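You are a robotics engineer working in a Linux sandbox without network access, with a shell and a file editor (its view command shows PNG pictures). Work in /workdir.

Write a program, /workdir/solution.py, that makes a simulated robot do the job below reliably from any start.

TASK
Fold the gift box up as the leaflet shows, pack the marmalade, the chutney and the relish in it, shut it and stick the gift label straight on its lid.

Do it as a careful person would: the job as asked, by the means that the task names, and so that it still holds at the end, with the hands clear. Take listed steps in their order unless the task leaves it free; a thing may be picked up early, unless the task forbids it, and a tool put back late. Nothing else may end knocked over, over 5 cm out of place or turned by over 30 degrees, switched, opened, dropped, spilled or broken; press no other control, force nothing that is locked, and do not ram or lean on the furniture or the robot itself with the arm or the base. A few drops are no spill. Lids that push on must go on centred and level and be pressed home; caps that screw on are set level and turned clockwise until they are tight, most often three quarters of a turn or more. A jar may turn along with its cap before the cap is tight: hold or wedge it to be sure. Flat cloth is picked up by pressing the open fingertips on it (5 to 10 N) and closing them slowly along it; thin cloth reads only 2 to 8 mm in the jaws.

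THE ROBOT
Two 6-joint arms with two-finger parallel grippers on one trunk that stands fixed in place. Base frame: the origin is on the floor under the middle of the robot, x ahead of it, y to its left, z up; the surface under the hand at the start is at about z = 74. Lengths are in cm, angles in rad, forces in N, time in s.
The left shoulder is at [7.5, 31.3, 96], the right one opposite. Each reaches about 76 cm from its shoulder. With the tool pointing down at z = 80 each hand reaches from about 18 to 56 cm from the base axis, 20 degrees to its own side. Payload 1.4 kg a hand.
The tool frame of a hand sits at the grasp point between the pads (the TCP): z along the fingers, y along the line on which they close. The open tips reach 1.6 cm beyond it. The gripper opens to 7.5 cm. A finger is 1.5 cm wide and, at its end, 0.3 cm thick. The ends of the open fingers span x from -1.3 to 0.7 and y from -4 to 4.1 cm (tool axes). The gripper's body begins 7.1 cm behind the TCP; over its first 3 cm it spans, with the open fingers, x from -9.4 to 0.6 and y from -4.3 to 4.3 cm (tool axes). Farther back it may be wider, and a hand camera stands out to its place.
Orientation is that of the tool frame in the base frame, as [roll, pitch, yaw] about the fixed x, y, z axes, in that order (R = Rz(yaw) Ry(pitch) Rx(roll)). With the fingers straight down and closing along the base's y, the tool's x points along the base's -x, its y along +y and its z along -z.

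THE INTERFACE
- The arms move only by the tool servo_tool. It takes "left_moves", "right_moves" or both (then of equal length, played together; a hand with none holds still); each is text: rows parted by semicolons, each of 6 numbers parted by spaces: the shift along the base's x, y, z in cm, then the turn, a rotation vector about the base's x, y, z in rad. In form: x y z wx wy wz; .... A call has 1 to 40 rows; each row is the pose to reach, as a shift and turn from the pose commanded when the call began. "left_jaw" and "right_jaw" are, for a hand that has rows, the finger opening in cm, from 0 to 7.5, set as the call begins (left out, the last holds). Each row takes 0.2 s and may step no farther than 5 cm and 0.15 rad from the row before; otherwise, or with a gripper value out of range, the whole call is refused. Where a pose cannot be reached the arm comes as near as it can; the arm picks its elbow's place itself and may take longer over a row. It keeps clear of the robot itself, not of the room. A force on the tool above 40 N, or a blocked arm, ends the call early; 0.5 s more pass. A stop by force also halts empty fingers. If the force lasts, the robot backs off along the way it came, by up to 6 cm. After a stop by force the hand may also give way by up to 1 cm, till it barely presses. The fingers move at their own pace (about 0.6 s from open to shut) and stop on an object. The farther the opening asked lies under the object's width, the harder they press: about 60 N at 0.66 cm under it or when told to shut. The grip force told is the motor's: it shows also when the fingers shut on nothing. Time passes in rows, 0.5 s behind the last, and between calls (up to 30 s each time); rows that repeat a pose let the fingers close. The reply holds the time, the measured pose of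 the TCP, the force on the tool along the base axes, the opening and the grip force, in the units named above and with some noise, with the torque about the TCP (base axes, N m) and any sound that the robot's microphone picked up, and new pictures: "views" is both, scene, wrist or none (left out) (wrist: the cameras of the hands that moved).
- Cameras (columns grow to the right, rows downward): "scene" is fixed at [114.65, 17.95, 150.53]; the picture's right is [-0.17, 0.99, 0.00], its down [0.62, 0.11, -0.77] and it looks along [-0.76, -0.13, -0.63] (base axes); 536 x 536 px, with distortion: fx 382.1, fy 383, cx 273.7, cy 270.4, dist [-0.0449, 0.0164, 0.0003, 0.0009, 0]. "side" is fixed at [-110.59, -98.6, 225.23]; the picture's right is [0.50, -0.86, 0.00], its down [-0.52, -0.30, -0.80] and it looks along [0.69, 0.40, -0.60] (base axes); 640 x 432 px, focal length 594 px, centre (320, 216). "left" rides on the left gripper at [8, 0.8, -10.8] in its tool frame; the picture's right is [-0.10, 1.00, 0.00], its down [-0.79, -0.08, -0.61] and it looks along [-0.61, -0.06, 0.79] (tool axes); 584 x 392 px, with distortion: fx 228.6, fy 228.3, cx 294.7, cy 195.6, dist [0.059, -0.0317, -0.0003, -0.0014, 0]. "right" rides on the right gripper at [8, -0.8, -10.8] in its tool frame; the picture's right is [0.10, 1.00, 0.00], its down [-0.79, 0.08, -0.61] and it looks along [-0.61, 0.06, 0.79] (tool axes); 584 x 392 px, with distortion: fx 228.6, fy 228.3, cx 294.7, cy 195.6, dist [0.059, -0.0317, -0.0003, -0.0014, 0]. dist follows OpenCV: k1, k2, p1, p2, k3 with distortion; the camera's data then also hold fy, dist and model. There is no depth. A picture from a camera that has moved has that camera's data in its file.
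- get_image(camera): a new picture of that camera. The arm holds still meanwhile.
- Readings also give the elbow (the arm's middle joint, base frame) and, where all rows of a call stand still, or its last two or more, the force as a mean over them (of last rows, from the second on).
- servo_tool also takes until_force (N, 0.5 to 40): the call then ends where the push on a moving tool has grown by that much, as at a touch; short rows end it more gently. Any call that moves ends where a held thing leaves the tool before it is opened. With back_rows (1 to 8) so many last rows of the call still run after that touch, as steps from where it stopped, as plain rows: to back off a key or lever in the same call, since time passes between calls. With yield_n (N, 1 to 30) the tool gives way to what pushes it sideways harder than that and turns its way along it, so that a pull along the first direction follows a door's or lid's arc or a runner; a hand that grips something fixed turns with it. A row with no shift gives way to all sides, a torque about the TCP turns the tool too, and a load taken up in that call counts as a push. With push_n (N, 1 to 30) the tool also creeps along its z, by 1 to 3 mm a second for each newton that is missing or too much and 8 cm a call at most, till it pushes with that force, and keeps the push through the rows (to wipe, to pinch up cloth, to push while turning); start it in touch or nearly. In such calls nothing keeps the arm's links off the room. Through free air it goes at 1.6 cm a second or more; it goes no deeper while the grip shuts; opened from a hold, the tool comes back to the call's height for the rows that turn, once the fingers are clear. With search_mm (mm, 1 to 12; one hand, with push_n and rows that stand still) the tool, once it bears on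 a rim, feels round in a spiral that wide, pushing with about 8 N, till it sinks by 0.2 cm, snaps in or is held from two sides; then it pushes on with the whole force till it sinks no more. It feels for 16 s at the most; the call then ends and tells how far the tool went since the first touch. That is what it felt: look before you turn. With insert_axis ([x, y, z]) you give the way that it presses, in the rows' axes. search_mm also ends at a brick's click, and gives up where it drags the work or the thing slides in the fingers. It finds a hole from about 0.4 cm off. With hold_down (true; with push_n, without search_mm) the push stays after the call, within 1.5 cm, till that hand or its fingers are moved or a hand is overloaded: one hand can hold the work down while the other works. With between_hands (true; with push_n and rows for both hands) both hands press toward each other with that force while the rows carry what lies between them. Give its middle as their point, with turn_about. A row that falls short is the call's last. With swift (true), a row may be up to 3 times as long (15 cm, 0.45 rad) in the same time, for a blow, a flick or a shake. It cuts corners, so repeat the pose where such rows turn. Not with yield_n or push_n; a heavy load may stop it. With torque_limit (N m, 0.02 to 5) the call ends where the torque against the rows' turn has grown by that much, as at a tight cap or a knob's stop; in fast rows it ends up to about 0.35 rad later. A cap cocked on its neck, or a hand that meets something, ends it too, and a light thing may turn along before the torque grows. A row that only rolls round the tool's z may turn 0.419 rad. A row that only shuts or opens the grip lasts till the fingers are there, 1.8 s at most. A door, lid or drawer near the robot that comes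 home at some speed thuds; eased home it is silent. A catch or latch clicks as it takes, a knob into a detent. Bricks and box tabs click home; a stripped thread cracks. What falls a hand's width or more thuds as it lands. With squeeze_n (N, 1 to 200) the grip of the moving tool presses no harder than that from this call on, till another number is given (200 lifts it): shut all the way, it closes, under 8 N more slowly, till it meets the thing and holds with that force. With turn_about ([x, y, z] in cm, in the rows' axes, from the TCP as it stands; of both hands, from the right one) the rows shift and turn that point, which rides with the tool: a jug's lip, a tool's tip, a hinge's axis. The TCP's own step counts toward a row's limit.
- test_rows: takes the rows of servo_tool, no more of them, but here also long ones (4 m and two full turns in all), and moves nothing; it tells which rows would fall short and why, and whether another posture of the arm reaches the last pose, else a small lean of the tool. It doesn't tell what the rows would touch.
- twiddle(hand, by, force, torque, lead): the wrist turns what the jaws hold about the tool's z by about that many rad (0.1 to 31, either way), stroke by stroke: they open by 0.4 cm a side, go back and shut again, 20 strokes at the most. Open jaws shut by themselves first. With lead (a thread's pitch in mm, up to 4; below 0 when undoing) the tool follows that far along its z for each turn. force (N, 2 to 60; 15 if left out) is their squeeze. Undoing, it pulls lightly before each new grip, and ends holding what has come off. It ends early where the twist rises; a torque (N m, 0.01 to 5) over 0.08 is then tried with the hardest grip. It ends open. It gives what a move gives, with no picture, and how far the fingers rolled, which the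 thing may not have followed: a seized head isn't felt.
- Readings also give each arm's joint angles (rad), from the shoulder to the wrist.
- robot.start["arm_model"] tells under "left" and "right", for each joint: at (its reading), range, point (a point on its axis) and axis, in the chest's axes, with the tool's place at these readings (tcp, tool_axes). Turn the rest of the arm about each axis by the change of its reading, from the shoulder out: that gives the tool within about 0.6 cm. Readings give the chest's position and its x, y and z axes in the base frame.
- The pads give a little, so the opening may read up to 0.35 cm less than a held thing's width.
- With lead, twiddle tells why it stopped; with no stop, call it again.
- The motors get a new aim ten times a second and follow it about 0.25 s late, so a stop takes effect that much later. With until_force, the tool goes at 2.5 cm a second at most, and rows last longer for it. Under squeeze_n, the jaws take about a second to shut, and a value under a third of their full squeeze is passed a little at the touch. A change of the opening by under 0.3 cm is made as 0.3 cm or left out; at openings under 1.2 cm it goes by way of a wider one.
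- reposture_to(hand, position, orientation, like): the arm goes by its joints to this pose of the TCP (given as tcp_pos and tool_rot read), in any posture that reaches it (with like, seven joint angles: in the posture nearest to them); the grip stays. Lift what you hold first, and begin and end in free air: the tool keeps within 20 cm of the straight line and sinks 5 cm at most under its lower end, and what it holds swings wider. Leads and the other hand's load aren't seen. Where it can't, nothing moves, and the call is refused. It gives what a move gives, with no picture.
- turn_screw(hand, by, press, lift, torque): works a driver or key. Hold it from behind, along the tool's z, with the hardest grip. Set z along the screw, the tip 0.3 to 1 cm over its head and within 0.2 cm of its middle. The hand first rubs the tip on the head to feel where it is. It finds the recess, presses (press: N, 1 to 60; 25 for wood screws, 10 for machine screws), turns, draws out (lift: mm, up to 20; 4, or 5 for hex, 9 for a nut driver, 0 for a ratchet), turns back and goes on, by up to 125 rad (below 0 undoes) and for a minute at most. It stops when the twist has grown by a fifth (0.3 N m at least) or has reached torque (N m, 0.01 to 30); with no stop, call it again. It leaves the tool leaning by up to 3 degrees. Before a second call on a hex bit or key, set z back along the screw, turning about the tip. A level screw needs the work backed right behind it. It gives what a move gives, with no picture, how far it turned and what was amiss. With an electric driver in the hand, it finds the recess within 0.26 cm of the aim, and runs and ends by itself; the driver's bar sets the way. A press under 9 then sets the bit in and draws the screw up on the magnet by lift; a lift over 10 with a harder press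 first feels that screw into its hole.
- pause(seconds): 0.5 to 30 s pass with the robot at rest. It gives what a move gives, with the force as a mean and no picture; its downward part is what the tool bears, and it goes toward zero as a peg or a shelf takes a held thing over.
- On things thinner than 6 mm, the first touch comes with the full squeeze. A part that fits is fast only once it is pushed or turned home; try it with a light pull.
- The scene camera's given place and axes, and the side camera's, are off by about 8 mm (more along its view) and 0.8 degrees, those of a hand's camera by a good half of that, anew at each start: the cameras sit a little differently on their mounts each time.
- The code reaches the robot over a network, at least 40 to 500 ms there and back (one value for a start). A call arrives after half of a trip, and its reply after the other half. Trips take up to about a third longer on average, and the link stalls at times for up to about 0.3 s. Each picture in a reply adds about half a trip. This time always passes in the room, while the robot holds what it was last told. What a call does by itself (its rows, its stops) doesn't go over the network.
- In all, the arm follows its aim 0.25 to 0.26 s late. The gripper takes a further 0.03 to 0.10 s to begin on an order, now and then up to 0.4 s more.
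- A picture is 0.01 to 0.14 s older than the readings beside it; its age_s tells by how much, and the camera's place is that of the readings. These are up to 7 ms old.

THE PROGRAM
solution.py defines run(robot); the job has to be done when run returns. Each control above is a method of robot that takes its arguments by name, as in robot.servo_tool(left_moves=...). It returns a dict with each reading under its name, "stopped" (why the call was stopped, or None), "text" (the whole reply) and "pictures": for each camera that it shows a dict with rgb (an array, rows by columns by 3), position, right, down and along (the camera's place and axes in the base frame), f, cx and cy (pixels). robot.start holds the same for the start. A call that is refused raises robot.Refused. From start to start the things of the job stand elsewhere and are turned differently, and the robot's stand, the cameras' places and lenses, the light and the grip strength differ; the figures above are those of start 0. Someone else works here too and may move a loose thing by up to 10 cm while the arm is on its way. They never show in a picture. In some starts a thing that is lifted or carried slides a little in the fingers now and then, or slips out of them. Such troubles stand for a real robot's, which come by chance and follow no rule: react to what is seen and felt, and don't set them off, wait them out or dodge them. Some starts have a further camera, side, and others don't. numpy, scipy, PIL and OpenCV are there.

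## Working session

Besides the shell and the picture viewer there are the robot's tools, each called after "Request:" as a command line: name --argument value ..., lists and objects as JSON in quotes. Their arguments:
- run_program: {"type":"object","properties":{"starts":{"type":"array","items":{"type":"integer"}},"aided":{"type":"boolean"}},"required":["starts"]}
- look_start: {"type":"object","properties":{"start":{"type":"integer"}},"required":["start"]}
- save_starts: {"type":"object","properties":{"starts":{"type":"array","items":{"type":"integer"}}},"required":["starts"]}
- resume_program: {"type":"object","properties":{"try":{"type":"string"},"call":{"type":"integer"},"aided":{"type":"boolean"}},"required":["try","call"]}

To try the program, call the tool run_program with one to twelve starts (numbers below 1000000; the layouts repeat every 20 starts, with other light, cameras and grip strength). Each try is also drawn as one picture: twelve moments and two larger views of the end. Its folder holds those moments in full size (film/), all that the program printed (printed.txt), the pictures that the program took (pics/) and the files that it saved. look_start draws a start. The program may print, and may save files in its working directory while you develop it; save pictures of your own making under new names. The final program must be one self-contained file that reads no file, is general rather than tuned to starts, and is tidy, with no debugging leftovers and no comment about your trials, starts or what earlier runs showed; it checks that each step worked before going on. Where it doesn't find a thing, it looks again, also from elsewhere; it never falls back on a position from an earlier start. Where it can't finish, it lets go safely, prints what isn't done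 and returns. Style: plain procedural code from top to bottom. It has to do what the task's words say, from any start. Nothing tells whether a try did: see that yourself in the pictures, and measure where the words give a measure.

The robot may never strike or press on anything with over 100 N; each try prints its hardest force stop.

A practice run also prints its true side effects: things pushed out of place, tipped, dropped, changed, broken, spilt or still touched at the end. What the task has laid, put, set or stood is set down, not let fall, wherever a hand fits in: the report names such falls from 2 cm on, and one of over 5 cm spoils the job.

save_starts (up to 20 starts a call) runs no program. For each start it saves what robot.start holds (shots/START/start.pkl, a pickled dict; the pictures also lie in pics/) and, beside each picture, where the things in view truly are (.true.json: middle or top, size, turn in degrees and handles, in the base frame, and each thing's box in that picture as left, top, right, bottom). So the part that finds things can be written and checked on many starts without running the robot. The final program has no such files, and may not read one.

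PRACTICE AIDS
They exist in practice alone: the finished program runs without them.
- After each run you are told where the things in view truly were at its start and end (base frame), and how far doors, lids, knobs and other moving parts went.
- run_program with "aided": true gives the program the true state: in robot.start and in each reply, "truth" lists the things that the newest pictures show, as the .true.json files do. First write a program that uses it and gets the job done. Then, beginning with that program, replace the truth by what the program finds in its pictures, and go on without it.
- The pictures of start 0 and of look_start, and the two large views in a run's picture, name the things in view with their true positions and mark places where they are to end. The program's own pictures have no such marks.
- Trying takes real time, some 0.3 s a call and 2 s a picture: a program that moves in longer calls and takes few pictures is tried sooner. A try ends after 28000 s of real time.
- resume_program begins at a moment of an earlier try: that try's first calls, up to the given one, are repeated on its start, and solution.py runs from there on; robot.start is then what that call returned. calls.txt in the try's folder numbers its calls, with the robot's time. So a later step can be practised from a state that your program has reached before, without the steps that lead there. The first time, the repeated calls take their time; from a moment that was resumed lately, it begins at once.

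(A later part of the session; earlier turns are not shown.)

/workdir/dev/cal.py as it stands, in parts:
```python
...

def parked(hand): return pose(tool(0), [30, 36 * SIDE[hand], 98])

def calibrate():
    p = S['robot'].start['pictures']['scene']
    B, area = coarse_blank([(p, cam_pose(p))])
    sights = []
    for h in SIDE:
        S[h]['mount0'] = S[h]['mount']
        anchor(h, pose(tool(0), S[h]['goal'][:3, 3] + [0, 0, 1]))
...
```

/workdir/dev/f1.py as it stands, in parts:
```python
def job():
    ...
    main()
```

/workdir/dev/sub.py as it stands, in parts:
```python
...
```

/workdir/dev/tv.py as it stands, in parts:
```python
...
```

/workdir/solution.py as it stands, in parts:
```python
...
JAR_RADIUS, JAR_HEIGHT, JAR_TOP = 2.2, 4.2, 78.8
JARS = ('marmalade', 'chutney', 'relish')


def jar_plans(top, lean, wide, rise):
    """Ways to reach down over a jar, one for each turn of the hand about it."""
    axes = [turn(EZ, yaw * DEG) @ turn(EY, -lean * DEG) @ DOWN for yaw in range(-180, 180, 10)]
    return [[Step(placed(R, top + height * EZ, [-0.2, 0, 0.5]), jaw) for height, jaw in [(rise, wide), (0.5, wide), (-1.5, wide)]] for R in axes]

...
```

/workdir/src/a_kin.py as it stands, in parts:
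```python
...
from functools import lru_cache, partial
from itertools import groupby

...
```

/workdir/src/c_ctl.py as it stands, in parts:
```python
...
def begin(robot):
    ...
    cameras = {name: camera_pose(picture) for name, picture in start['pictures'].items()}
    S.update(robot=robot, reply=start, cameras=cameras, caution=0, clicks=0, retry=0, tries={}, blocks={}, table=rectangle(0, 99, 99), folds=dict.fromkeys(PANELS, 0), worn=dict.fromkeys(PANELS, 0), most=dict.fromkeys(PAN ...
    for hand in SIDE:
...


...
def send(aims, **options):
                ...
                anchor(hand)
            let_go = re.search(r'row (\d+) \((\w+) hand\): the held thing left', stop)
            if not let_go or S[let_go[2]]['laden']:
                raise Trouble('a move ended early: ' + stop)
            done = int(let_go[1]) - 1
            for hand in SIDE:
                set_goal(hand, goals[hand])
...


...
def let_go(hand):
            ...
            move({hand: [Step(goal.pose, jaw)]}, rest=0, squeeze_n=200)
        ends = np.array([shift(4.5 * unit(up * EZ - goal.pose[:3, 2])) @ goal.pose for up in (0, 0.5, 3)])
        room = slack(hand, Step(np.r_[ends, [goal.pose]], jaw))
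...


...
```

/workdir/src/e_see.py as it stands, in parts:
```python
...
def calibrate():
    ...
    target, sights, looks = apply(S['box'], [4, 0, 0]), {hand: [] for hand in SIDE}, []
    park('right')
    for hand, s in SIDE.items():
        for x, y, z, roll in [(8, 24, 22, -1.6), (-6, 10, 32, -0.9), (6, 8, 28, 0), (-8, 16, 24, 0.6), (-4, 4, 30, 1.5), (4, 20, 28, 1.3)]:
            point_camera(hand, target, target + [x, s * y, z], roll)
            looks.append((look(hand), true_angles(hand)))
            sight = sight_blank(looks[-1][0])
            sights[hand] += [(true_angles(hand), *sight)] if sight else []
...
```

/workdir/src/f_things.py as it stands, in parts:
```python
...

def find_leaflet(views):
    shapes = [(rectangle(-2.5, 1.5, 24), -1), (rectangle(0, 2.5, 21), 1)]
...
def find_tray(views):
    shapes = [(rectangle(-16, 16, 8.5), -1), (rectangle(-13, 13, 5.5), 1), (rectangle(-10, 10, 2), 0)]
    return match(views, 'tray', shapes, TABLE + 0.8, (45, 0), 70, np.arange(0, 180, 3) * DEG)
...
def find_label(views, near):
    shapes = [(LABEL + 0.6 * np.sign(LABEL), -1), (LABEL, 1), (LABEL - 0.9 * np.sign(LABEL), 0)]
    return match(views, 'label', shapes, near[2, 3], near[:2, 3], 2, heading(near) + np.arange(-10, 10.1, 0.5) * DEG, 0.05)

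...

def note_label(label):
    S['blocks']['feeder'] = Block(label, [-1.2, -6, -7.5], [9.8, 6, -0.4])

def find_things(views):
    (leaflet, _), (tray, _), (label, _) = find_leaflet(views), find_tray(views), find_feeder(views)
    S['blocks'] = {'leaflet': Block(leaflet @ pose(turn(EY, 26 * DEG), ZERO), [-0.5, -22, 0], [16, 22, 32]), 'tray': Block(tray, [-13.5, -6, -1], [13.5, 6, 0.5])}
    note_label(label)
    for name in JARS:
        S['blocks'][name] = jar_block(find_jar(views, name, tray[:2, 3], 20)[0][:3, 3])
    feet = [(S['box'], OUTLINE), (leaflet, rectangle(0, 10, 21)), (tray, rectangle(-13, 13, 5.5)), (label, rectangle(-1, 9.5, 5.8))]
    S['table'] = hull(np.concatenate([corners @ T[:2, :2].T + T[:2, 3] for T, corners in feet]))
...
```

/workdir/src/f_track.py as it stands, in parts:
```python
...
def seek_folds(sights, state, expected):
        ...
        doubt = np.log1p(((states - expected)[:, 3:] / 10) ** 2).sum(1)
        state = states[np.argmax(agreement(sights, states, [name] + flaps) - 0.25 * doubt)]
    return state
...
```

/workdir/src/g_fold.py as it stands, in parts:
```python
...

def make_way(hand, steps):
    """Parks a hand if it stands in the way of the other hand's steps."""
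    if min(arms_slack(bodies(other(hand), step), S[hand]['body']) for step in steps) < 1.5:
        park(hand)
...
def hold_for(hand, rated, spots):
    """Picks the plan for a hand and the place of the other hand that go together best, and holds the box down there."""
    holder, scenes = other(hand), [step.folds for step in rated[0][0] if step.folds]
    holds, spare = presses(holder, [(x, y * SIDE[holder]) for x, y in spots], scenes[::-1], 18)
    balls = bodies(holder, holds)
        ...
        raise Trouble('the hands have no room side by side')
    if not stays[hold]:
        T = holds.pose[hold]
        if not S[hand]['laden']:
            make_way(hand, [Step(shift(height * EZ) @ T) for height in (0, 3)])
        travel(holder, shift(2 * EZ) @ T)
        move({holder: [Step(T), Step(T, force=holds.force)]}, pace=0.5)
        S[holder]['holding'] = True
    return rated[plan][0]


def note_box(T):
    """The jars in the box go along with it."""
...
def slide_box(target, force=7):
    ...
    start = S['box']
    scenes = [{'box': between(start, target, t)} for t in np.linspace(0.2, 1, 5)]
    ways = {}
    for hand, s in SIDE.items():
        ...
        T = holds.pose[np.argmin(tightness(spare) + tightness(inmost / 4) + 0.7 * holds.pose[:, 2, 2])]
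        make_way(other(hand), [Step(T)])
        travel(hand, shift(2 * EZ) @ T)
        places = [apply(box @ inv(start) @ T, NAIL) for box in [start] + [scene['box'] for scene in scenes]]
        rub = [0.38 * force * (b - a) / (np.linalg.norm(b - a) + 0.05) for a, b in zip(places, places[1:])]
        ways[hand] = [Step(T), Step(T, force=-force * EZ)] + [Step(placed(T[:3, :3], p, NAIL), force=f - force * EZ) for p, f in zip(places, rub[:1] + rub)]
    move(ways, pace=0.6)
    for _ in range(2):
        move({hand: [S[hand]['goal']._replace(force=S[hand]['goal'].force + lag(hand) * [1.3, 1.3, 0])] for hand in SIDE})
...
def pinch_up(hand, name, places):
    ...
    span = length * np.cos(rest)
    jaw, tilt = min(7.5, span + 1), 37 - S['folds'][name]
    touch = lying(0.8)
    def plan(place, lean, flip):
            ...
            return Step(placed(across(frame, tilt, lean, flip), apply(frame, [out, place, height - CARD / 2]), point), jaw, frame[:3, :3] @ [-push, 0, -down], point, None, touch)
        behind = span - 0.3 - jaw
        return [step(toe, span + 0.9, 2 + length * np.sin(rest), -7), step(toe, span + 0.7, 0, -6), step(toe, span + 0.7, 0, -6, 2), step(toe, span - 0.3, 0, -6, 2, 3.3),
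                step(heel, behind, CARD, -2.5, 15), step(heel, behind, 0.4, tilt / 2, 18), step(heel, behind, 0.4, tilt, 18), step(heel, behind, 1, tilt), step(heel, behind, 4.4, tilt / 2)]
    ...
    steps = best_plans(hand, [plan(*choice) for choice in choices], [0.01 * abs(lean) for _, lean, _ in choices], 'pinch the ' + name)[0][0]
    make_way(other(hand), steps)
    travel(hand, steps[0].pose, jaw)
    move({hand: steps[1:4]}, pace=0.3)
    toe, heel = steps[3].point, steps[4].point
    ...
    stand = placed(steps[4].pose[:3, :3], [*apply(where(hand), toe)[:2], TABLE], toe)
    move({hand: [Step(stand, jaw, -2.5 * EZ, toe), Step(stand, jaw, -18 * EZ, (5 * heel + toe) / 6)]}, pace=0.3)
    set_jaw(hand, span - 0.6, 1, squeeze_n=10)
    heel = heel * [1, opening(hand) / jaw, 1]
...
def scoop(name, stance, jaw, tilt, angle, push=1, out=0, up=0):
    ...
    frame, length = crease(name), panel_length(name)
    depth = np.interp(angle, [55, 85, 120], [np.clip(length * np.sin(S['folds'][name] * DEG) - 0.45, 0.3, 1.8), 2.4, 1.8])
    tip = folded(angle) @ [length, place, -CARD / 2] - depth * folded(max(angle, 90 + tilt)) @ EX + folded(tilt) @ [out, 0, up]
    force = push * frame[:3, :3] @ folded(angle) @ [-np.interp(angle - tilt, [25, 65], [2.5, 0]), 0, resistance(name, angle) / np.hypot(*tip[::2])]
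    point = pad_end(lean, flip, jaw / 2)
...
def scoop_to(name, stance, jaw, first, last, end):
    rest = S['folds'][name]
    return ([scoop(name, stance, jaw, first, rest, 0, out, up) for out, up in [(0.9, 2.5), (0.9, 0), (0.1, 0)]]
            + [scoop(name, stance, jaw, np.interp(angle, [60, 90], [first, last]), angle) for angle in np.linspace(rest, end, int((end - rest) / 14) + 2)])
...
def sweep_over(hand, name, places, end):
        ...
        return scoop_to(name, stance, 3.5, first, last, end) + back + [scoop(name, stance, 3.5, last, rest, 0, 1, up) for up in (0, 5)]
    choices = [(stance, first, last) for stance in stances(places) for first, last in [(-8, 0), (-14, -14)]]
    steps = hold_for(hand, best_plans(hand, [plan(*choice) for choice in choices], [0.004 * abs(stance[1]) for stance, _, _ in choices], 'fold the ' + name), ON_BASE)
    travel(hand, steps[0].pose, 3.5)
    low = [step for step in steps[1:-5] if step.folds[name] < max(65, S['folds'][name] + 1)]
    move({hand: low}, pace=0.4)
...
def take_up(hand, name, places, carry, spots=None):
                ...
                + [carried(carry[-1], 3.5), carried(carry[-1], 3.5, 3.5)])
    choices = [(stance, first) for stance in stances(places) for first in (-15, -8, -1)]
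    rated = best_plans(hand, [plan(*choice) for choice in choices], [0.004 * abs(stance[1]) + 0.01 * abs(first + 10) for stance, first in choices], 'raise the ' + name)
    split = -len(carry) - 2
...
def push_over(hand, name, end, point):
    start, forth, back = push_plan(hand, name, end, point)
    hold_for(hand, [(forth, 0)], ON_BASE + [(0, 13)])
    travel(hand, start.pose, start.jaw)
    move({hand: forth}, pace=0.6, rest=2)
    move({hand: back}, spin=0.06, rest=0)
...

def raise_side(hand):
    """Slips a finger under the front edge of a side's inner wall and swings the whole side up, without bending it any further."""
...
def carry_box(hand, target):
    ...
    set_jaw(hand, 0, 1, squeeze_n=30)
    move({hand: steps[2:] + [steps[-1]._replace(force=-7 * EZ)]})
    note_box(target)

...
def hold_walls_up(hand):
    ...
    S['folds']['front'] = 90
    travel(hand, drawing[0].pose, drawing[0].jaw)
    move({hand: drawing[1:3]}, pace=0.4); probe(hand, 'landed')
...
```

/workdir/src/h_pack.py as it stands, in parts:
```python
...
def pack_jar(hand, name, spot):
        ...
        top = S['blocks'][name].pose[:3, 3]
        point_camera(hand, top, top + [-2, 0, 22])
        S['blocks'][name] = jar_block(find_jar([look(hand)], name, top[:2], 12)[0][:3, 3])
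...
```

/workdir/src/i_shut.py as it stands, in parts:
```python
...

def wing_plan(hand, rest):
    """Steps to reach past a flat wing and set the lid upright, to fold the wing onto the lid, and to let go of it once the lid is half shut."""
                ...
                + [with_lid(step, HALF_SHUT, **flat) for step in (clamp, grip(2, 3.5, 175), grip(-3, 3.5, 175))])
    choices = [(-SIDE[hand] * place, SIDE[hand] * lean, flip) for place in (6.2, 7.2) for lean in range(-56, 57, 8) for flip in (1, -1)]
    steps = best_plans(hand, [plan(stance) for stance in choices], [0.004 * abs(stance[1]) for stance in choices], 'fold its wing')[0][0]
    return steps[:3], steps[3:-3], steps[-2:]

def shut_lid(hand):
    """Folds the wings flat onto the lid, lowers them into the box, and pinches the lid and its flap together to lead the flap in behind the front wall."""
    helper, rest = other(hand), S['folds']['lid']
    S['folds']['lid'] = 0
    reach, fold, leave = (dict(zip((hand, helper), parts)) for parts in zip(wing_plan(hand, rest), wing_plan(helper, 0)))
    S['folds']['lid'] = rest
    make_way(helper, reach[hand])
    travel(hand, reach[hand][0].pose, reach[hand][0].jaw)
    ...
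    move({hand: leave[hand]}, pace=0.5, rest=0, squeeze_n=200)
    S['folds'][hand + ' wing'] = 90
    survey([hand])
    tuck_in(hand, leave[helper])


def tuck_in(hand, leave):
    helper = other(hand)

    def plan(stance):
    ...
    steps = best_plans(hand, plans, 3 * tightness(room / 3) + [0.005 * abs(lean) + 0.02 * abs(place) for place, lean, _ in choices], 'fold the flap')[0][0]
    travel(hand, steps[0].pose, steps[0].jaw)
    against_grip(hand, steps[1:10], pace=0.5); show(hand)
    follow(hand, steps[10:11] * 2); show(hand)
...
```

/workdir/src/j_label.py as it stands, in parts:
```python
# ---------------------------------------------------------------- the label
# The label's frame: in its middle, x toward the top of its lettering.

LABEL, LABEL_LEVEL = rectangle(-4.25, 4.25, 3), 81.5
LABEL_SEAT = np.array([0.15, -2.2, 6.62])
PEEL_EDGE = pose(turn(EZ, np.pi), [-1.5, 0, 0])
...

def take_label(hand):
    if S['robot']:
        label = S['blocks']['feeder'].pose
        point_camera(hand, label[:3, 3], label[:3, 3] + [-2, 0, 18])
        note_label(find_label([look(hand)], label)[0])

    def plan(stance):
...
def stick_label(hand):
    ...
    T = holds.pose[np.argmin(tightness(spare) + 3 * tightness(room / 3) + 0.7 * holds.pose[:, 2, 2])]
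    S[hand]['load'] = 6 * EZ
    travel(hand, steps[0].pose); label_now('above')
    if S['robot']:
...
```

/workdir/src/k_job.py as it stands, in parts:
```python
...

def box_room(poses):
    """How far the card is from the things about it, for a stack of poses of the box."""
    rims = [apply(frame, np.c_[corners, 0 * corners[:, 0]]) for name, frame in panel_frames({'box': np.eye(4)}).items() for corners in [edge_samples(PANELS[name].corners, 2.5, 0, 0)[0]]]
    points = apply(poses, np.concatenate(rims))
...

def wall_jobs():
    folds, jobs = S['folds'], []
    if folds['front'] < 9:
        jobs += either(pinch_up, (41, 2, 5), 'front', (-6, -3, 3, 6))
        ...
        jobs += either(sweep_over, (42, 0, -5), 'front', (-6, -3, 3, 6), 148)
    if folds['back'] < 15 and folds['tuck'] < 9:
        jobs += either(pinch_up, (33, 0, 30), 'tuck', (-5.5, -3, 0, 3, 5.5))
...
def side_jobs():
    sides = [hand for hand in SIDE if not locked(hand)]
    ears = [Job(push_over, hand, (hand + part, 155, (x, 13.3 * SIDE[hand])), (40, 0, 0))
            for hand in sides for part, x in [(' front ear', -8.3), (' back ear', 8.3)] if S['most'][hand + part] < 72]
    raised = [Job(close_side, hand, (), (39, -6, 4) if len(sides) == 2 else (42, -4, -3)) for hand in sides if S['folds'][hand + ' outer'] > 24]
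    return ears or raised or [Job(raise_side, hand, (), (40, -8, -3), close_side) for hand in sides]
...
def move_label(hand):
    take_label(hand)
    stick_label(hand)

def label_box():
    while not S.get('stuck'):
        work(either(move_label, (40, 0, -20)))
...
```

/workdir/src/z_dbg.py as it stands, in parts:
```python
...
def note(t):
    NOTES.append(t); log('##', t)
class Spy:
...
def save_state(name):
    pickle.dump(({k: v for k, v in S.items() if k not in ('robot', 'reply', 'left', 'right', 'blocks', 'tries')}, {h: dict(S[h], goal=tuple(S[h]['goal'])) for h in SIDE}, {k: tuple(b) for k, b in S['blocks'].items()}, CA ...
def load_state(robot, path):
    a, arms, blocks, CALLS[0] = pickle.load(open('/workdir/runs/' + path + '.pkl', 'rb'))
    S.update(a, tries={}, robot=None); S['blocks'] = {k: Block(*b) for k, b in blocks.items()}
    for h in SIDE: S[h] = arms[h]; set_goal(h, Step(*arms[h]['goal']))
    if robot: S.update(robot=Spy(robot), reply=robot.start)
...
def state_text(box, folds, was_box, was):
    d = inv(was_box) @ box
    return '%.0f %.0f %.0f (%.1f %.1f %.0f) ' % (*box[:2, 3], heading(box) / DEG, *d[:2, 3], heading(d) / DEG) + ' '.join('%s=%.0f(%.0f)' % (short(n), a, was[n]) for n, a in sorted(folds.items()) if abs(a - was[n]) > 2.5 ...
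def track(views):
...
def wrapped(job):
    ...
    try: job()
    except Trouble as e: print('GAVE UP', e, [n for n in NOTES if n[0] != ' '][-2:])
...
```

```bash
cd /workdir && export OMP_NUM_THREADS=1 && cp -r src /tmp/src_099 && cat > dev/e.py <<'E'
exec(open('dev/sub.py').read())
C, E_, F, G, H, I, J, K, T = ['src/%s.py' % n for n in 'c_ctl e_see f_things g_fold h_pack i_shut j_label k_job f_track'.split()]
sub(C, r"""            let_go = re.search(r'row (\d+) \((\w+) hand\): the held thing left', stop)
            if not let_go or S[let_go[2]]['laden']:
                raise Trouble('a move ended early: ' + stop)
            done = int(let_go[1]) - 1
""", r"""            lost = re.search(r'(\d*) \((\w+) hand\): the held thing left', stop)
            if not lost or S[lost[2]]['laden']:
                raise Trouble('a move ended early: ' + stop)
            done = int(lost[1] or len(part)) - 1
""", "        ends = np.array([shift(4.5 * unit(up * EZ - goal.pose[:3, 2])) @ goal.pose for up in (0, 0.5, 3)])",
"        ends = np.array([shift(far * unit(up * EZ - goal.pose[:3, 2])) @ goal.pose for far in (4, 8) for up in (0, 0.5, 3)])")
redef(C, 'travel', '''
def route(hand, step):
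    """Joint angles, one set for each row, that take a hand through free air to a step."""
    way = [true_angles(hand)]
    way += find_way(hand, way[0], ik(hand, step.pose)[0], step.jaw)
    rows = [way[:1]]
    for a, b in zip(way, way[1:]):
        poses = fk(hand, np.linspace(a, b, 13))
        spent = np.cumsum([0] + [max(np.divide(apart(*pair), [4, 0.135])) + 1e-6 for pair in zip(poses, poses[1:])])
        rows += [a + np.outer(np.interp(np.linspace(0, spent[-1], int(spent[-1]) + 2)[1:], spent, np.linspace(0, 1, 13)), b - a), [b]]
    return np.concatenate(rows)


def stagger(routes, jaws):
    """Routes of one length, in which the second hand sets out as early as it safely may."""
    (first, these), (second, those) = routes.items()
    gaps = np.array([arms_gap(body(second, those, jaws[second]), middles) for middles in body(first, these, jaws[first])])
    for wait in range(len(these)):
        times = np.arange(max(len(these), wait + len(those)))
        i, j = np.minimum(times, len(these) - 1), np.clip(times - wait, 0, len(those) - 1)
        if (gaps[i, j] > 6)[(i < len(these) - 1) & (j > 0)].all():
            return {first: these[i], second: those[j]}


def hindered(hand, steps):
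    return min(arms_slack(bodies(hand, step), S[other(hand)]['body']) for step in steps) < 1.5


def busy(hand):
    return S[hand]['laden'] or bool(S[hand]['goal'].touch) or np.any(S[hand]['goal'].force)


def travel(plans):
    """Takes hands through free air to the first of their steps, and an idle hand out of the way of those steps."""
    hands = sorted(plans, key=lambda hand: hindered(hand, plans[hand][:1]))
    for hand in hands:
        let_go(hand)
    if not busy(other(hands[0])) and hindered(hands[0], plans[hands[0]][:1 if hands[1:] else None]):
        park(other(hands[0]))
    starts, jaws, routes = {hand: Step(where(hand), S[hand]['goal'].jaw) for hand in hands}, {hand: plans[hand][0].jaw for hand in hands}, {}
    for hand in hands:
        routes[hand] = S['robot'] and route(hand, plans[hand][0])
        set_goal(hand, Step(*plans[hand][0][:2]))
    if S['robot']:
        for hand in hands:
            set_goal(hand, starts[hand])
        rows = stagger(routes, jaws) if hands[1:] else routes
        move({hand: [Step(T, jaws[hand]) for T in fk(hand, rows[hand][1:])] for hand in hands}, pace=4.5, spin=0.145, rest=0, squeeze_n=200)
        for hand in hands:
            learn_friction(hand, routes[hand][-1] - routes[hand][-5:][0])


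def learn_friction(hand, moved):
    """Adapts the model of the joints' friction to where a free move has ended."""
    arm = S[hand]
    miss = np.clip(arm['want'] - motor_angles(hand), -0.8 * DEG, 0.8 * DEG) * (arm['way'] * moved > 2 * DEG)
    arm['drag'] = np.clip(arm['drag'] + 0.15 * miss * arm['way'], 0.5 * DRAG, 1.7 * DRAG)
    arm['bias'] = np.clip(arm['bias'] + 0.15 * miss, -0.5 * DEG, 0.5 * DEG)
''')
redef(C, 'park', '''
def parked(hand):
    return Step(pose(DOWN, [30, 38 * SIDE[hand], 98]), S[hand]['goal'].jaw)


def park(hand):
    travel({hand: [parked(hand)]})
''')
redef(E_, 'point_camera', '''
def viewpoint(hand, targets, eye, roll=None):
    """A step that has a hand's camera at about eye, with the targets in its picture and clear of the fingers; roll is a wish for the last joint."""
    eyes = eye + np.mgrid[-9:10:3, -9:10:4.5, -4:9:4].reshape(3, -1, 1).transpose(1, 2, 0)
    along = unit(unit(targets - eyes).mean(1, keepdims=True))
    sideways = unit(np.cross(along, EX + 0.01 * EY))
    turns = np.concatenate([turn(EZ, np.arange(0, 360, 20) * DEG) @ turn(EY, pitch * DEG) for pitch in (18, 27)])
    poses = placed(np.stack([np.cross(sideways, along), sideways, along], -1) @ turns, eyes, S[hand]['mount'][:3, 3]).reshape(-1, 4, 4)
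    cameras, (q, margin), now = poses @ S[hand]['mount'], ik(hand, poses), ik(hand, where(hand))[0]
    x, y, z = np.moveaxis(apply(np.linalg.inv(cameras), targets), -1, 0)
    lost = ((abs(x) > 1.2 * z) | (y < -0.8 * z) | (y > 0.33 * z)).mean(1) + 0.5 * ((abs(x) < 0.6 * z) & (y > -0.1 * z)).mean(1)
    costs = np.linalg.norm(cameras[:, :3, 3] - eye, axis=1) + 80 * lost + 999 * (margin < 0.13) + (3 * np.linalg.norm(q - now, axis=1) + 2 * abs(q[:, 5]) if roll is None else 12 * abs(q[:, 5] - roll))
    steps = Step(poses[np.argsort(costs)[:500]], S[hand]['goal'].jaw)
    roomy = slack_of_reachable(hand, steps) > 1.2
    return steps._replace(pose=steps.pose[roomy.argmax()]) if roomy.any() else parked(hand)


def look_at(hand, target, away, roll=None):
    travel({hand: [viewpoint(hand, target + np.c_[disc(7), np.zeros(36)], target + away, roll)]})
    return look(hand)
''')
sub(E_, """            point_camera(hand, target, target + [x, s * y, z], roll)
            looks.append((look(hand), true_angles(hand)))
""", """            looks.append((look_at(hand, target, [x, s * y, z], roll), true_angles(hand)))
""", """    park('right')
    for hand, s in SIDE.items():
        for x""", """    travel({hand: [parked(hand)._replace(jaw=0)] for hand in SIDE})
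    for hand, s in SIDE.items():
        for x""")
redef(F, 'survey', '')
sub(T, "- 0.25 * doubt", "- 0.5 * doubt")
open(T, 'a').write('''def card_state():
    return np.array([*S['box'][:2, 3], heading(S['box']) / DEG] + [S['folds'][name] for name in NAMES[1:]], float)


def note_box(T):
    """The jars in the box go along with it."""
    for name in filter(packed, JARS):
        S['blocks'][name] = jar_block(apply(T @ inv(S['box']), S['blocks'][name].pose[:3, 3]))
    S['box'] = T


def track(views):
    """Takes the box's pose and its folds from the views, if they show it well."""
    state, fit = fit_card(views, [card_state(), S['seen']])
    tracked(state, fit)
    if fit > 0.3:
        note_box(on_table(*state[:3] * [1, 1, DEG]))
        S['folds'].update(zip(NAMES[1:], state[3:]))
        for side in filter(locked, SIDE):
            S['folds'].update({name: 90 for name in NAMES if name.startswith(side) and 'wing' not in name})
        S.update(seen=card_state(), views=views, most={name: max(S['most'][name], S['folds'][name]) for name in NAMES})
    return fit > 0.3


def survey(hands=tuple(SIDE)):
    """Looks how the box stands and how far each crease is folded, from other places too if need be."""
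    for hand in hands:
        let_go(hand)
    if not S['robot']:
        return travel({hand: [parked(hand)] for hand in hands})
    rims = place_marks(state_frames(card_state()[None]), EDGE_MARKS[::4], ZERO)[0][0]
    for x, y, z in [(-6, 19, 30), (4, 14, 34), (-10, 26, 36)]:
        steps, goals = {}, {hand: S[hand]['goal'] for hand in hands}
        for hand in hands:
            steps[hand] = viewpoint(hand, rims, S['box'][:3, 3] + [x, y * SIDE[hand], z])
            set_goal(hand, steps[hand])
        for hand in hands:
            set_goal(hand, goals[hand])
        travel({hand: [steps[hand]] for hand in hands})
        for hand in hands:
            anchor(hand)
        if track([look(name) for name in [*hands, *S['cameras']]]):
            return
    raise Trouble('the box is not to be made out')


def approach(plans):
    """Travels to the first of some steps at the box, and makes sure that the box has not been moved meanwhile."""
    travel(plans)
    if S['robot'] and not any(S[hand]['goal'].touch or np.any(S[hand]['goal'].force) for hand in SIDE):
        views = [look(name) for name in [*plans, *S['cameras']][:3]]
        _, fit = refine_card(views, card_state(), card_state())
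        log('glance %.2f' % fit)
        check(fit > 0.2, 'the box has been moved')


''')
sub(F, "    note_label(label)\n    for name", "    S['seen'] = card_state()\n    note_label(label)\n    for name")
redef(G, 'note_box', ''); redef(G, 'make_way', '')
sub(G, """    if not stays[hold]:
        T = holds.pose[hold]
        if not S[hand]['laden']:
            make_way(hand, [Step(shift(height * EZ) @ T) for height in (0, 3)])
        travel(holder, shift(2 * EZ) @ T)
        move({holder: [Step(T), Step(T, force=holds.force)]}, pace=0.5)
        S[holder]['holding'] = True
    return rated[plan][0]
""", """    T, steps = holds.pose[hold], rated[plan][0]
    goals = {one: way for one, way, idle in [(holder, [Step(shift(2 * EZ) @ T)], stays[hold]), (hand, steps, S[hand]['laden'])] if not idle}
    if goals:
        approach(goals)
    if holder in goals:
        move({holder: [Step(T), Step(T, force=holds.force)]}, pace=0.7, rest=0)
        S[holder]['holding'] = True
    return steps
""", "and holds the box down there.", "holds the box down there and takes the hand to its start.",
"""    holds, spare = presses(holder, [(x, y * SIDE[holder])""", """    if min(box_room(S['box'][None], changes) for changes in scenes) < min(0.3, box_room(S['box'][None]) - 0.1):
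        raise Trouble('the card has no room to be folded')
    holds, spare = presses(holder, [(x, y * SIDE[holder])""",
"np.linspace(0.2, 1, 5)]\n    ways", "np.linspace(0.24, 1.2, 5)]  # the card creeps back under the fingers\n    ways",
"""        make_way(other(hand), [Step(T)])
        travel(hand, shift(2 * EZ) @ T)
""", "", "    move(ways, pace=0.6)\n    for _ in range(2):", "    approach({hand: [Step(shift(2 * EZ) @ way[0].pose)] for hand, way in ways.items()})\n    move(ways, pace=0.6)\n    for _ in range(1):",
"""    make_way(other(hand), steps)
    travel(hand, steps[0].pose, jaw)
    move({hand: steps[1:4]}, pace=0.3)""", """    approach({hand: steps})
    move({hand: steps[1:4]}, pace=0.3)""",
"min(7.5, span + 1), 37 - S['folds'][name]", "min(7.5, span + 1.1), 37 - S['folds'][name] * ('inner' in name)",
"step(toe, span + 0.7, 0, -6, 2), step(toe, span - 0.3, 0, -6, 2, 3.3)", "step(toe, span + 0.7, 0, -6, 3), step(toe, span - 0.1, 0, -6, 3, 2.2)",
"behind = span - 0.3 - jaw", "behind = span - jaw",
"Step(stand, jaw, -2.5 * EZ, toe), Step(stand, jaw, -18 * EZ, (5 * heel + toe) / 6)", "Step(stand, jaw, -3 * EZ, toe), Step(stand, jaw, -18 * EZ, (3 * heel + toe) / 4)",
"squeeze_n=10)", "squeeze_n=11)",
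"np.clip(length * np.sin(S['folds'][name] * DEG) - 0.45, 0.3, 1.8)", "np.clip((length * np.sin(S['folds'][name] * DEG) - 0.35) / np.cos(tilt * DEG), 0.3, 1.8)",
"+ folded(tilt) @ [out, 0, up]", "+ out * EX + up * folded(tilt) @ EZ", "[25, 65], [2.5, 0])", "[30, 70], [3, 0])",
"[(0.9, 2.5), (0.9, 0), (0.1, 0)]", "[(1, 2.5), (1, 0), (0.1, 0)]",
"for first, last in [(-8, 0), (-14, -14)]]", "for first, last in [(-8, 0), (-15, -15), (-22, -10), (-30, -15)]]",
"[0.004 * abs(stance[1]) for stance, _, _ in choices], 'fold the '", "[0.006 * abs(stance[1]) + 0.05 * first for stance, first, _ in choices], 'fold the '",
"    travel(hand, steps[0].pose, 3.5)\n", "",
"for first in (-15, -8, -1)]", "for first in (-22, -15, -8, -1)]", "0.01 * abs(first + 10)", "0.04 * first",
"    travel(hand, steps[0].pose, steps[0].jaw)\n    play(", "    play(",
"""    hold_for(hand, [(forth, 0)], ON_BASE + [(0, 13)])
    travel(hand, start.pose, start.jaw)
""", """    hold_for(hand, [([start] + forth, 0)], ON_BASE + [(0, 13)])
""", "    travel(hand, steps[0].pose, jaw)\n    for k", "    for k",
"""    make_way(other(hand), steps)
    travel(hand, steps[0].pose, steps[0].jaw)
    move({hand: steps[1:2]})""", """    approach({hand: steps})
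    move({hand: steps[1:2]})""",
"""    make_way(hand, steps)
    travel(helper, steps[0].pose, steps[0].jaw)
""", "    approach({helper: steps})\n", "travel(hand, drawing[0].pose, drawing[0].jaw)", "travel({hand: drawing})",
"    travel(hand, steps[0].pose, steps[0].jaw)\n    move({hand: steps[1:8]}", "    travel({hand: steps})\n    move({hand: steps[1:8]}",
"        travel(hand, start.pose, start.jaw)\n", "        travel({hand: [start]})\n",
"def raise_side(hand):", '''def fold_ears(hand, names):
    for name in names:
        push_over(hand, name, 155, (8.3 * np.sign(PANELS[name].hinge[0]), 13.3 * SIDE[hand]))


def raise_side(hand):''',
"    move({hand: steps[2:] + [steps[-1]._replace(force=-7 * EZ)]})\n", "    check(0.4 < opening(hand) < 1.6, 'the wall is not in the hand'); probe(hand, 'wall')\n    move({hand: steps[2:] + [steps[-1]._replace(force=-7 * EZ)]})\n")
sub(K, '''def box_room(poses):''', '''def box_room(poses, changes=None):''', "panel_frames({'box': np.eye(4)})", "panel_frames({**(changes or {}), 'box': np.eye(4)})",
"""    ears = [Job(push_over, hand, (hand + part, 155, (x, 13.3 * SIDE[hand])), (40, 0, 0))
            for hand in sides for part, x in [(' front ear', -8.3), (' back ear', 8.3)] if S['most'][hand + part] < 72]
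""", """    open_ears = {hand: tuple(name for name in (hand + ' front ear', hand + ' back ear') if S['most'][name] < 72 or S['folds'][name] < 62) for hand in sides}
    ears = [Job(fold_ears, hand, (names,), (40, 0, 0)) for count in (2, 1) for hand in sides for names in combinations(open_ears[hand], count)]
""", "    if folds['front'] < 9:", "    if folds['front'] < 9 + 7 * tried(sweep_over):", "folds['tuck'] < 9:", "folds['tuck'] < 10 + 6 * tried(raise_back):",
"def wall_jobs():", "def tried(do):\n    return any(key[0] == do and len(key) > 2 for key in S['tries'])\n\n\ndef wall_jobs():")
sub('src/a_kin.py', "import groupby", "import combinations, groupby")
E
python3 dev/e.py; grep -n "travel(\|make_way\|point_camera" src/[h-k]*.py | cut -c1-150
```

```text
src/h_pack.py:17:        point_camera(hand, top, top + [-2, 0, 22])
src/h_pack.py:32:    make_way(other(hand), take + put)
src/h_pack.py:33:    travel(hand, take[0].pose, 7.5)
src/h_pack.py:42:    travel(hand, put[0].pose)
src/i_shut.py:58:    make_way(helper, reach[hand])
src/i_shut.py:59:    travel(hand, reach[hand][0].pose, reach[hand][0].jaw)
src/i_shut.py:67:        travel(side, fold[side][0].pose, fold[side][0].jaw)
src/i_shut.py:91:    travel(hand, steps[0].pose, steps[0].jaw)
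src/j_label.py:20:        point_camera(hand, label[:3, 3], label[:3, 3] + [-2, 0, 18])
src/j_label.py:30:    travel(hand, steps[0].pose, steps[0].jaw)
src/j_label.py:49:    travel(hand, steps[0].pose); label_now('above')
src/j_label.py:51:        point_camera(helper, seat[:3, 3], seat[:3, 3] + [0, 6 * SIDE[helper], 24])
src/j_label.py:55:    travel(helper, shift(2 * EZ) @ T)
src/k_job.py:142:    travel(hand, start.pose, start.jaw)
```

```bash
cd /workdir && export OMP_NUM_THREADS=1 && cat > src/h_pack.py <<'E'
# ---------------------------------------------------------------- packing

IN_JAR = np.array([-0.2, 0, 0.5])


def jar_plan(hand, top, wide, rise):
    """Steps that reach down over a jar."""
    leans = [lean for lean in (0, 15, 25, 35, 45) for _ in range(36)]
    axes = [turn(EZ, 10 * k * DEG) @ turn(EY, -lean * DEG) @ DOWN for k, lean in enumerate(leans)]
    plans = [[Step(placed(R, top + height * EZ, IN_JAR), wide) for height in (rise, 0.5, -1.5)] for R in axes]
    rolls = ik(hand, np.array([where(hand)] + [steps[0].pose for steps in plans]))[0][:, 5]
    return best_plans(hand, plans, 0.002 * np.array(leans) + 0.02 * abs(rolls[1:] - rolls[0]), 'move a jar')[0][0]


def seek_jar(hand, name):
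    """Looks anew for a jar and for the things about it."""
    top, views = S['blocks'][name].pose[:3, 3], []
    for away, spread in [([-2, 0, 24], 16), ([-8, 8 * SIDE[hand], 36], 30)]:
        views.append(look_at(hand, top, away))
        tray, fit = find_tray(views)
        if fit > 0.35:
            note_tray(tray)
        found = {jar: find_jar(views, jar, top[:2], spread) for jar in JARS if not packed(jar) or jar == name}
        for jar, (seen, fit) in found.items():
            if fit > 0.4:
                note_jar(jar, seen[:2, 3])
        if found[name][1] > 0.4:
            return
    raise Trouble('the %s is not to be found' % name)


def reach_for_jar(hand, name):
    """Takes the open hand over a jar, wherever that now stands, and gives the steps down to it."""
    for _ in range(3):
        block = S['blocks'].pop(name)
        try:
            steps = jar_plan(hand, block.pose[:3, 3], 7.5, 4)
        finally:
            S['blocks'][name] = block
        travel({hand: steps})
        if not S['robot']:
            return steps
        seen, fit = find_jar([look(hand)], name, block.pose[:2, 3], 3)
        off = (seen - block.pose)[:3, 3] * [1, 1, 0]; log('jar', off, fit, seen[:2, 3] - TRUTH[name]['centre'][:2] if name in TRUTH else '')
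        if fit > 0.35 and np.linalg.norm(off) < 1.2:
            return [step._replace(pose=shift(off) @ step.pose) for step in steps]
        seek_jar(hand, name)
    raise Trouble('the %s does not stay in its place' % name)


def holds_jar(hand):
    return abs(opening(hand) - 2 * JAR_RADIUS + 0.2) < 0.4


def set_jar_down(hand, steps):
    move({hand: [step._replace(jaw=0) for step in steps[1:]] + [Step(steps[-1].pose, 0, -2.5 * EZ)]}, pace=0.7); probe(hand, 'put')
    S[hand].update(laden=False, load=LOAD[0, :3])
    check(holds_jar(hand), 'the jar has slipped from the hand')
    move({hand: [Step(steps[-1].pose)]}, rest=0)
    set_jaw(hand, steps[-1].jaw, 1)
    move({hand: steps[1::-1]}, rest=0)


def pack_jar(hand, name, spot):
    """Takes a jar and stands it on a spot of the box's floor; if it can't get there, it is put back."""
    take = reach_for_jar(hand, name)
    S['blocks'][name] = jar_block(ZERO)
    try:
        move({hand: take[1:]})
        set_jaw(hand, 0, 1, squeeze_n=200); probe(hand, 'jar')
        check(holds_jar(hand), 'the %s is not in the hand' % name)
        S[hand].update(laden=True, load=ZERO)
        move({hand: [Step(shift(6 * EZ) @ take[-1].pose)]}, rest=0)
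        for _ in range(3):
            put = jar_plan(hand, apply(S['box'], [*spot, CARD + JAR_HEIGHT]), 5.2, 7)
            travel({hand: [step._replace(jaw=0) for step in put]})
            if box_unmoved([hand]):
                break
            survey([other(hand)])
        set_jar_down(hand, put)
    finally:
        if S[hand]['laden'] and holds_jar(hand):
            travel({hand: [take[0]._replace(jaw=0)]})
            set_jar_down(hand, take)
        note_jar(name, apply(where(hand), IN_JAR)[:2])


E
cat > dev/e.py <<'E'
exec(open('dev/sub.py').read())
C, E_, F, G, H, I, J, K, T, Z = ['src/%s.py' % n for n in 'c_ctl e_see f_things g_fold h_pack i_shut j_label k_job f_track z_dbg'.split()]
redef(T, 'approach', '''
def box_unmoved(hands):
    if not S['robot']:
        return True
    fit = refine_card([look(name) for name in [*hands, *S['cameras']][:3]], card_state(), card_state())[1]
    log('glance %.2f' % fit)
    return fit > 0.2


def approach(plans):
    """Travels to the first of some steps at the box and, unless a hand holds it, makes sure that it has not been moved meanwhile."""
    travel(plans)
    check(any(map(busy, SIDE)) or box_unmoved(plans), 'the box has been moved')
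''')
sub(F, "def find_leaflet(", "JARS = ('marmalade', 'chutney', 'relish')\nJAR_RADIUS, JAR_HEIGHT, JAR_TOP = 2.2, 4.2, 78.8\nTRAY = rectangle(-13, 13, 5.5)\nLABEL, LABEL_LEVEL = rectangle(-4.25, 4.25, 3), 81.5  # its frame lies in its middle, with x toward the top of its lettering\n\n\ndef find_leaflet(",
"(rectangle(-13, 13, 5.5), 1)", "(TRAY, 1)", "(tray, rectangle(-13, 13, 5.5))", "(tray, TRAY)",
", 'tray': Block(tray, [-13.5, -6, -1], [13.5, 6, 0.5])}\n", "}\n    note_tray(tray)\n",
"S['blocks'][name] = jar_block(find_jar(views, name, tray[:2, 3], 20)[0][:3, 3])", "note_jar(name, find_jar(views, name, tray[:2, 3], 20)[0][:2, 3])",
"def note_label(", '''def note_jar(name, place):
    """A jar stands on the tray, on the box's floor or on the table."""
    floors = [level for T, corners, level in [(S['blocks']['tray'].pose, TRAY, 0.6), (S['box'], PANELS['base'].corners, CARD)] if outside(corners, apply(inv(T), [*place, TABLE])) < 0]
    S['blocks'][name] = jar_block([*place, TABLE + JAR_HEIGHT + max(floors, default=0)])


def note_tray(tray):
    S['blocks']['tray'] = Block(tray, [-13.5, -6, -1], [13.5, 6, 0.5])


def note_label(''', "np.arange(-10, 10.1, 0.5)", "np.arange(-18, 18.1, 0.75)")
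sub(I, '''def shut_lid(hand):
    """Folds the wings flat onto the lid, lowers them into the box, and pinches the lid and its flap together to lead the flap in behind the front wall."""
''', '''def fold_wings(hand):
    """Folds the wings flat onto the lid and lowers them into the box. The other hand keeps hold of the lid; its steps to let go are given."""
''', """    make_way(helper, reach[hand])
    travel(hand, reach[hand][0].pose, reach[hand][0].jaw)
""", "    approach({hand: reach[hand]})\n", "travel(side, fold[side][0].pose, fold[side][0].jaw)", "travel({side: fold[side]})",
"""    S['folds']['lid'] = 0
    for side""", """    check(opening(hand) > 0.08, 'the lid is not in the hand')
    S['folds']['lid'] = 0
    for side""",
"""    S['folds'][hand + ' wing'] = 90
    survey([hand])
    tuck_in(hand, leave[helper])
""", '''    S['folds'][hand + ' wing'] = 95
    return leave[helper]


def take_lid(hand):
    """Grips the half-shut lid from the side, pressing its wing flat, and gives the steps to let go."""
    name = hand + ' wing'

    def plan(stance):
        grips = [lid_grip(name, stance, -90, *part) for part in [(-3, 3.5, 95), (2, 3.5, 175), (2.5, 0, 175)]]
        return grips + [with_lid(step, HALF_SHUT) for step in grips[::-1]]
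    choices = wing_stances(hand)
    steps = best_plans(hand, [plan(stance) for stance in choices], [0.004 * abs(stance[1]) for stance in choices], 'take the lid')[0][0]
    approach({hand: steps})
    move({hand: steps[1:2]}, pace=0.6)
    set_jaw(hand, 0, 1, squeeze_n=25); probe(hand, 'clamp')
    check(opening(hand) > 0.08, 'the lid is not in the hand')
    move({hand: steps[2:4]})
    S['folds'].update(steps[3].folds)
    return steps[4:]


def shut_lid(hand):
    leave = take_lid(other(hand)) if S['folds']['lid'] > 30 and min(S['folds'][side + ' wing'] for side in SIDE) > 70 else fold_wings(hand)
    survey([hand])
    check(min(S['folds'][side + ' wing'] for side in SIDE) > 70, 'a wing is not in the box')
    tuck_in(hand, leave)
''', "def tuck_in(hand, leave):\n", 'def tuck_in(hand, leave):\n    """Pinches the lid and its flap together, and so leads the flap in behind the front wall."""\n',
"    choices = [(-SIDE[hand] * place, SIDE[hand] * lean, flip) for place in (6.2, 7.2) for lean in range(-56, 57, 8) for flip in (1, -1)]\n", "    choices = wing_stances(hand)\n",
"def wing_plan(", "def wing_stances(hand):\n    return [(-SIDE[hand] * place, SIDE[hand] * lean, flip) for place in (6.2, 7.2) for lean in range(-56, 57, 8) for flip in (1, -1)]\n\n\ndef wing_plan(",
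"    travel(hand, steps[0].pose, steps[0].jaw)\n", "    travel({hand: steps})\n")
sub(J, "# The label's frame: in its middle, x toward the top of its lettering.\n\nLABEL, LABEL_LEVEL = rectangle(-4.25, 4.25, 3), 81.5\n", "\n",
"""def take_label(hand):
    if S['robot']:
        label = S['blocks']['feeder'].pose
        point_camera(hand, label[:3, 3], label[:3, 3] + [-2, 0, 18])
        note_label(find_label([look(hand)], label)[0])
""", """def seek_label(hand):
    for away in ([-2, 0, 18], [-4, 0, 32], [-2, 0, 18]):
        label = S['blocks']['feeder'].pose
        views = [look_at(hand, label[:3, 3], away)]
        label, fit = find_label(views, label); log('label', fit)
        if fit > 0.4:
            return note_label(label)
        label, fit = find_feeder(views)
        if fit > 0.5:
            note_label(label)
    raise Trouble('the label is not to be found')


def take_label(hand):
    if S['robot']:
        seek_label(hand)
""", "    travel(hand, steps[0].pose, steps[0].jaw)\n", "    travel({hand: steps})\n")
redef(J, 'stick_label', '''
def label_in_hand(hand):
    """How the label lies against where it is meant to in the fingers, as the other hand's camera sees it."""
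    meant = where(hand) @ inv(label_grip(np.eye(4), (-90, *S['nip']), 0).pose)
    for aside in (6, 14) if S['robot'] else ():
        S['tag'] = ('hover', meant); view = look_at(other(hand), meant[:3, 3], [0, -aside * SIDE[hand], 20]); S['tag'] = None
        off, fit = find_label([view._replace(pose=inv(meant) @ view.pose)], np.eye(4)); log('hover', off[:2, 3], heading(off) / DEG, fit)
        if fit > 0.35:
            return off
    check(False, 'the label is not in the hand')
    return np.eye(4)


def laying_plan(hand, off):
    """Steps that set the label's far end on the lid, lay it down and let go of it."""
    def plan(tilt):
        grip, slopes = partial(label_grip, S['box'] @ shift(LABEL_SEAT) @ inv(off), (tilt, *S['nip'])), np.array([1, 1, 0.5, 0]) * (90 + tilt) * DEG
        return [grip(0, 5.75 * (np.cos(a) - 1), 5.75 * np.sin(a) + up) for a, up in zip(slopes, (3, 0, 0, 0))] + [grip(1, up=0.3), grip(1, up=0.3, out=4)]
    tilts = range(-80, -44, 7)
    return best_plans(hand, [plan(tilt) for tilt in tilts], [0.01 * tilt for tilt in tilts], 'lay the label')[0][0]


def stick_label(hand):
    helper = other(hand)
    S[hand]['load'] = 6 * EZ
    travel({hand: [Step(shift(2 * EZ) @ laying_plan(hand, np.eye(4))[0].pose)]}); label_now('above')
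    off = label_in_hand(hand)
    if not box_unmoved([helper]):
        survey([helper])
    S[hand]['load'] = LOAD[0, :3]
    steps = laying_plan(hand, off)
    holds, spare = presses(helper, [LABEL_SEAT[:2] + [0.8, 0]], [], 8, LABEL_SEAT[2])
    room = np.min([arms_slack(bodies(helper, holds), bodies(hand, step)) for step in steps[3:]], 0)
    T = holds.pose[np.argmin(tightness(spare) + 3 * tightness(room / 3) + 0.7 * holds.pose[:, 2, 2])]
    move({hand: steps[:4]}, pace=0.4); label_now('laid')
    travel({helper: [Step(shift(2 * EZ) @ T)]})
    move({helper: [Step(T), Step(T, force=holds.force)]}, pace=0.5)
    S[hand]['laden'] = False
    move({hand: steps[4:]}, pace=0.4)
    park(hand)
    dabs = [Step(shift(1.8 * EZ) @ T)]
    for x, y in [(2.8, -1.7), (2.8, 1.7), (0, 1.7), (0, -1.7), (-2.8, -1.7), (-2.8, 1.7)]:
        at = shift(S['box'][:3, :3] @ [x - 0.8, y, 0]) @ T
        dabs += [Step(shift(1.8 * EZ) @ at), Step(at)] + [Step(at, force=holds.force)] * 2 + [Step(at), Step(shift(1.8 * EZ) @ at)]
    move({helper: dabs}); label_now('done')
    S['stuck'] = True


def labelled():
    label, fit = find_label([view for view in S['views'] if view.name in SIDE], S['box'] @ shift(LABEL_SEAT))
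    log('labelled', fit, inbox(label[:3, 3]), heading(inv(S['box']) @ label) / DEG)
    return fit > 0.4
''')
sub(J, "    S[hand]['load'] = 6 * EZ\n    travel({hand: [Step(shift(2 * EZ) @ laying_plan(hand, np.eye(4))[0].pose)]})", "    above = Step(shift(2 * EZ) @ laying_plan(hand, np.eye(4))[0].pose)\n    S[hand]['load'] = 6 * EZ\n    travel({hand: [above]})")
sub(K, "    travel(hand, start.pose, start.jaw)\n", "    approach({hand: [start] + forth})\n", "while not S.get('stuck'):", "while not (labelled() if S['robot'] else S.get('stuck')):")
redef(Z, 'track', '''
def tracked(state, fit):
    folds = dict(zip(NAMES[1:], state[3:])); T = on_table(*state[:3] * [1, 1, DEG]); text = ''
    if 'gift box' in TRUTH:
        got = true_folds(CALLS[0] - 3); d = inv(true_box()) @ T
        for sd in SIDE:
            if sd + ' top' in got and sd + ' inner' in got and abs(got[sd + ' top'] - folds[sd + ' top']) < 25: got[sd + ' inner'] += got.pop(sd + ' top') - folds[sd + ' top']
        text = ' '.join('%s=%.0f' % (short(n), a) for n, a in got.items() if abs(a - folds[n]) > 5) + (' tilt %s' % TRUTH['gift box']['tilt'] if TRUTH['gift box']['tilt'] > 1 else '')
        if np.abs(d[:2, 3]).max() > .3 or abs(heading(d)) > DEG: text += ' off %.1f %.1f %.1f' % (*d[:2, 3], heading(d) / DEG)
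    note('  > q%.2f ' % fit + state_text(T, folds, S['box'], S['folds']) + (' TRUE ' + text if text else ''))
    if S['reply']['time_s'] > LIMIT: raise KeyboardInterrupt
_survey = survey
def survey(hands=tuple(SIDE)):
    _survey(hands)
    if S['robot'] and len(hands) == 2: save_state('c%d' % (CALLS[0] - 2 - len(S['cameras'])))
LIMIT = 1500
''')
sub(Z, "    except Trouble as e: print('GAVE UP', e,", "    except (Trouble, KeyboardInterrupt) as e: print('GAVE UP', e,", "NOTES.append(t); log('##', t)", "NOTES.append(t); log('##' if t[0] == ' ' or not S['robot'] else '## %.0fs' % S['reply']['time_s'], t)",
"'blocks', 'tries')}", "'blocks', 'tries', 'views')}", "abs(a - was[n]) > 2.5", "abs(a - was[n]) > 3.5",
"    a, arms, blocks, CALLS[0] = pickle.load(open('/workdir/runs/' + path + '.pkl', 'rb'))\n", "    a, arms, blocks, CALLS[0] = pickle.load(open('/workdir/runs/' + path + '.pkl', 'rb'))\n    if '/c' in path: CALLS[0] = int(path.split('/c')[1])\n", "S.update(a, tries={}, ", "S.update(a, tries={}, views=[], ")
sub(C, "tries={}, ", "tries={}, views=[], ")
E
python3 dev/e.py && ./mk dev/f1.py && (python3 dev/dry.py 9 2 > /tmp/a.txt 2>&1 & python3 dev/dry.py 0 15; wait; cat /tmp/a.txt)
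```

```text
0 FAIL there is no room on the table to go on / the left hand has no room to move a jar 30s p.l;p.r; [32 -9 24] n0;p.l;sweep_o.r;p.l;raise_b.l;fold_ea.r;fold_ea.l; [40 -3 8] n0;fold_ea.l;raise_s.l;close_s.l;raise_s.r;close_s.r
15 FAIL there is no room on the table to go on / the right hand has no room to move a jar 33s p.r; [ 30 -15 -16] n0;p.l;p.r;raise_b.r; [36 -3 8] n0;p.l;sweep_o.r;fold_ea.l;fold_ea.r; [ 36 -15 0] c0.1 n4;raise_s.l;close_s.l;raise_s.r;close_s.r
9 FAIL there is no room on the table to go on / the left hand has no room to move a jar 46s p.l;p.r;p.l;sweep_o.l; [32 -3 24] n1;p.l;raise_b.l;fold_ea.r;fold_ea.l; [38 0 16] n0;fold_ea.l;raise_s.r; [36 -9 -8] c0.1 n19;close_s.r;raise_s.l;close_s.l
2 FAIL there is no room on the table to go on / the card has no room to be folded 60s p.r; [ 28 -21 -32] n7;p.l;p.r;p.r; [ 32 -21 -48] c0.1 n21;sweep_o.l
```

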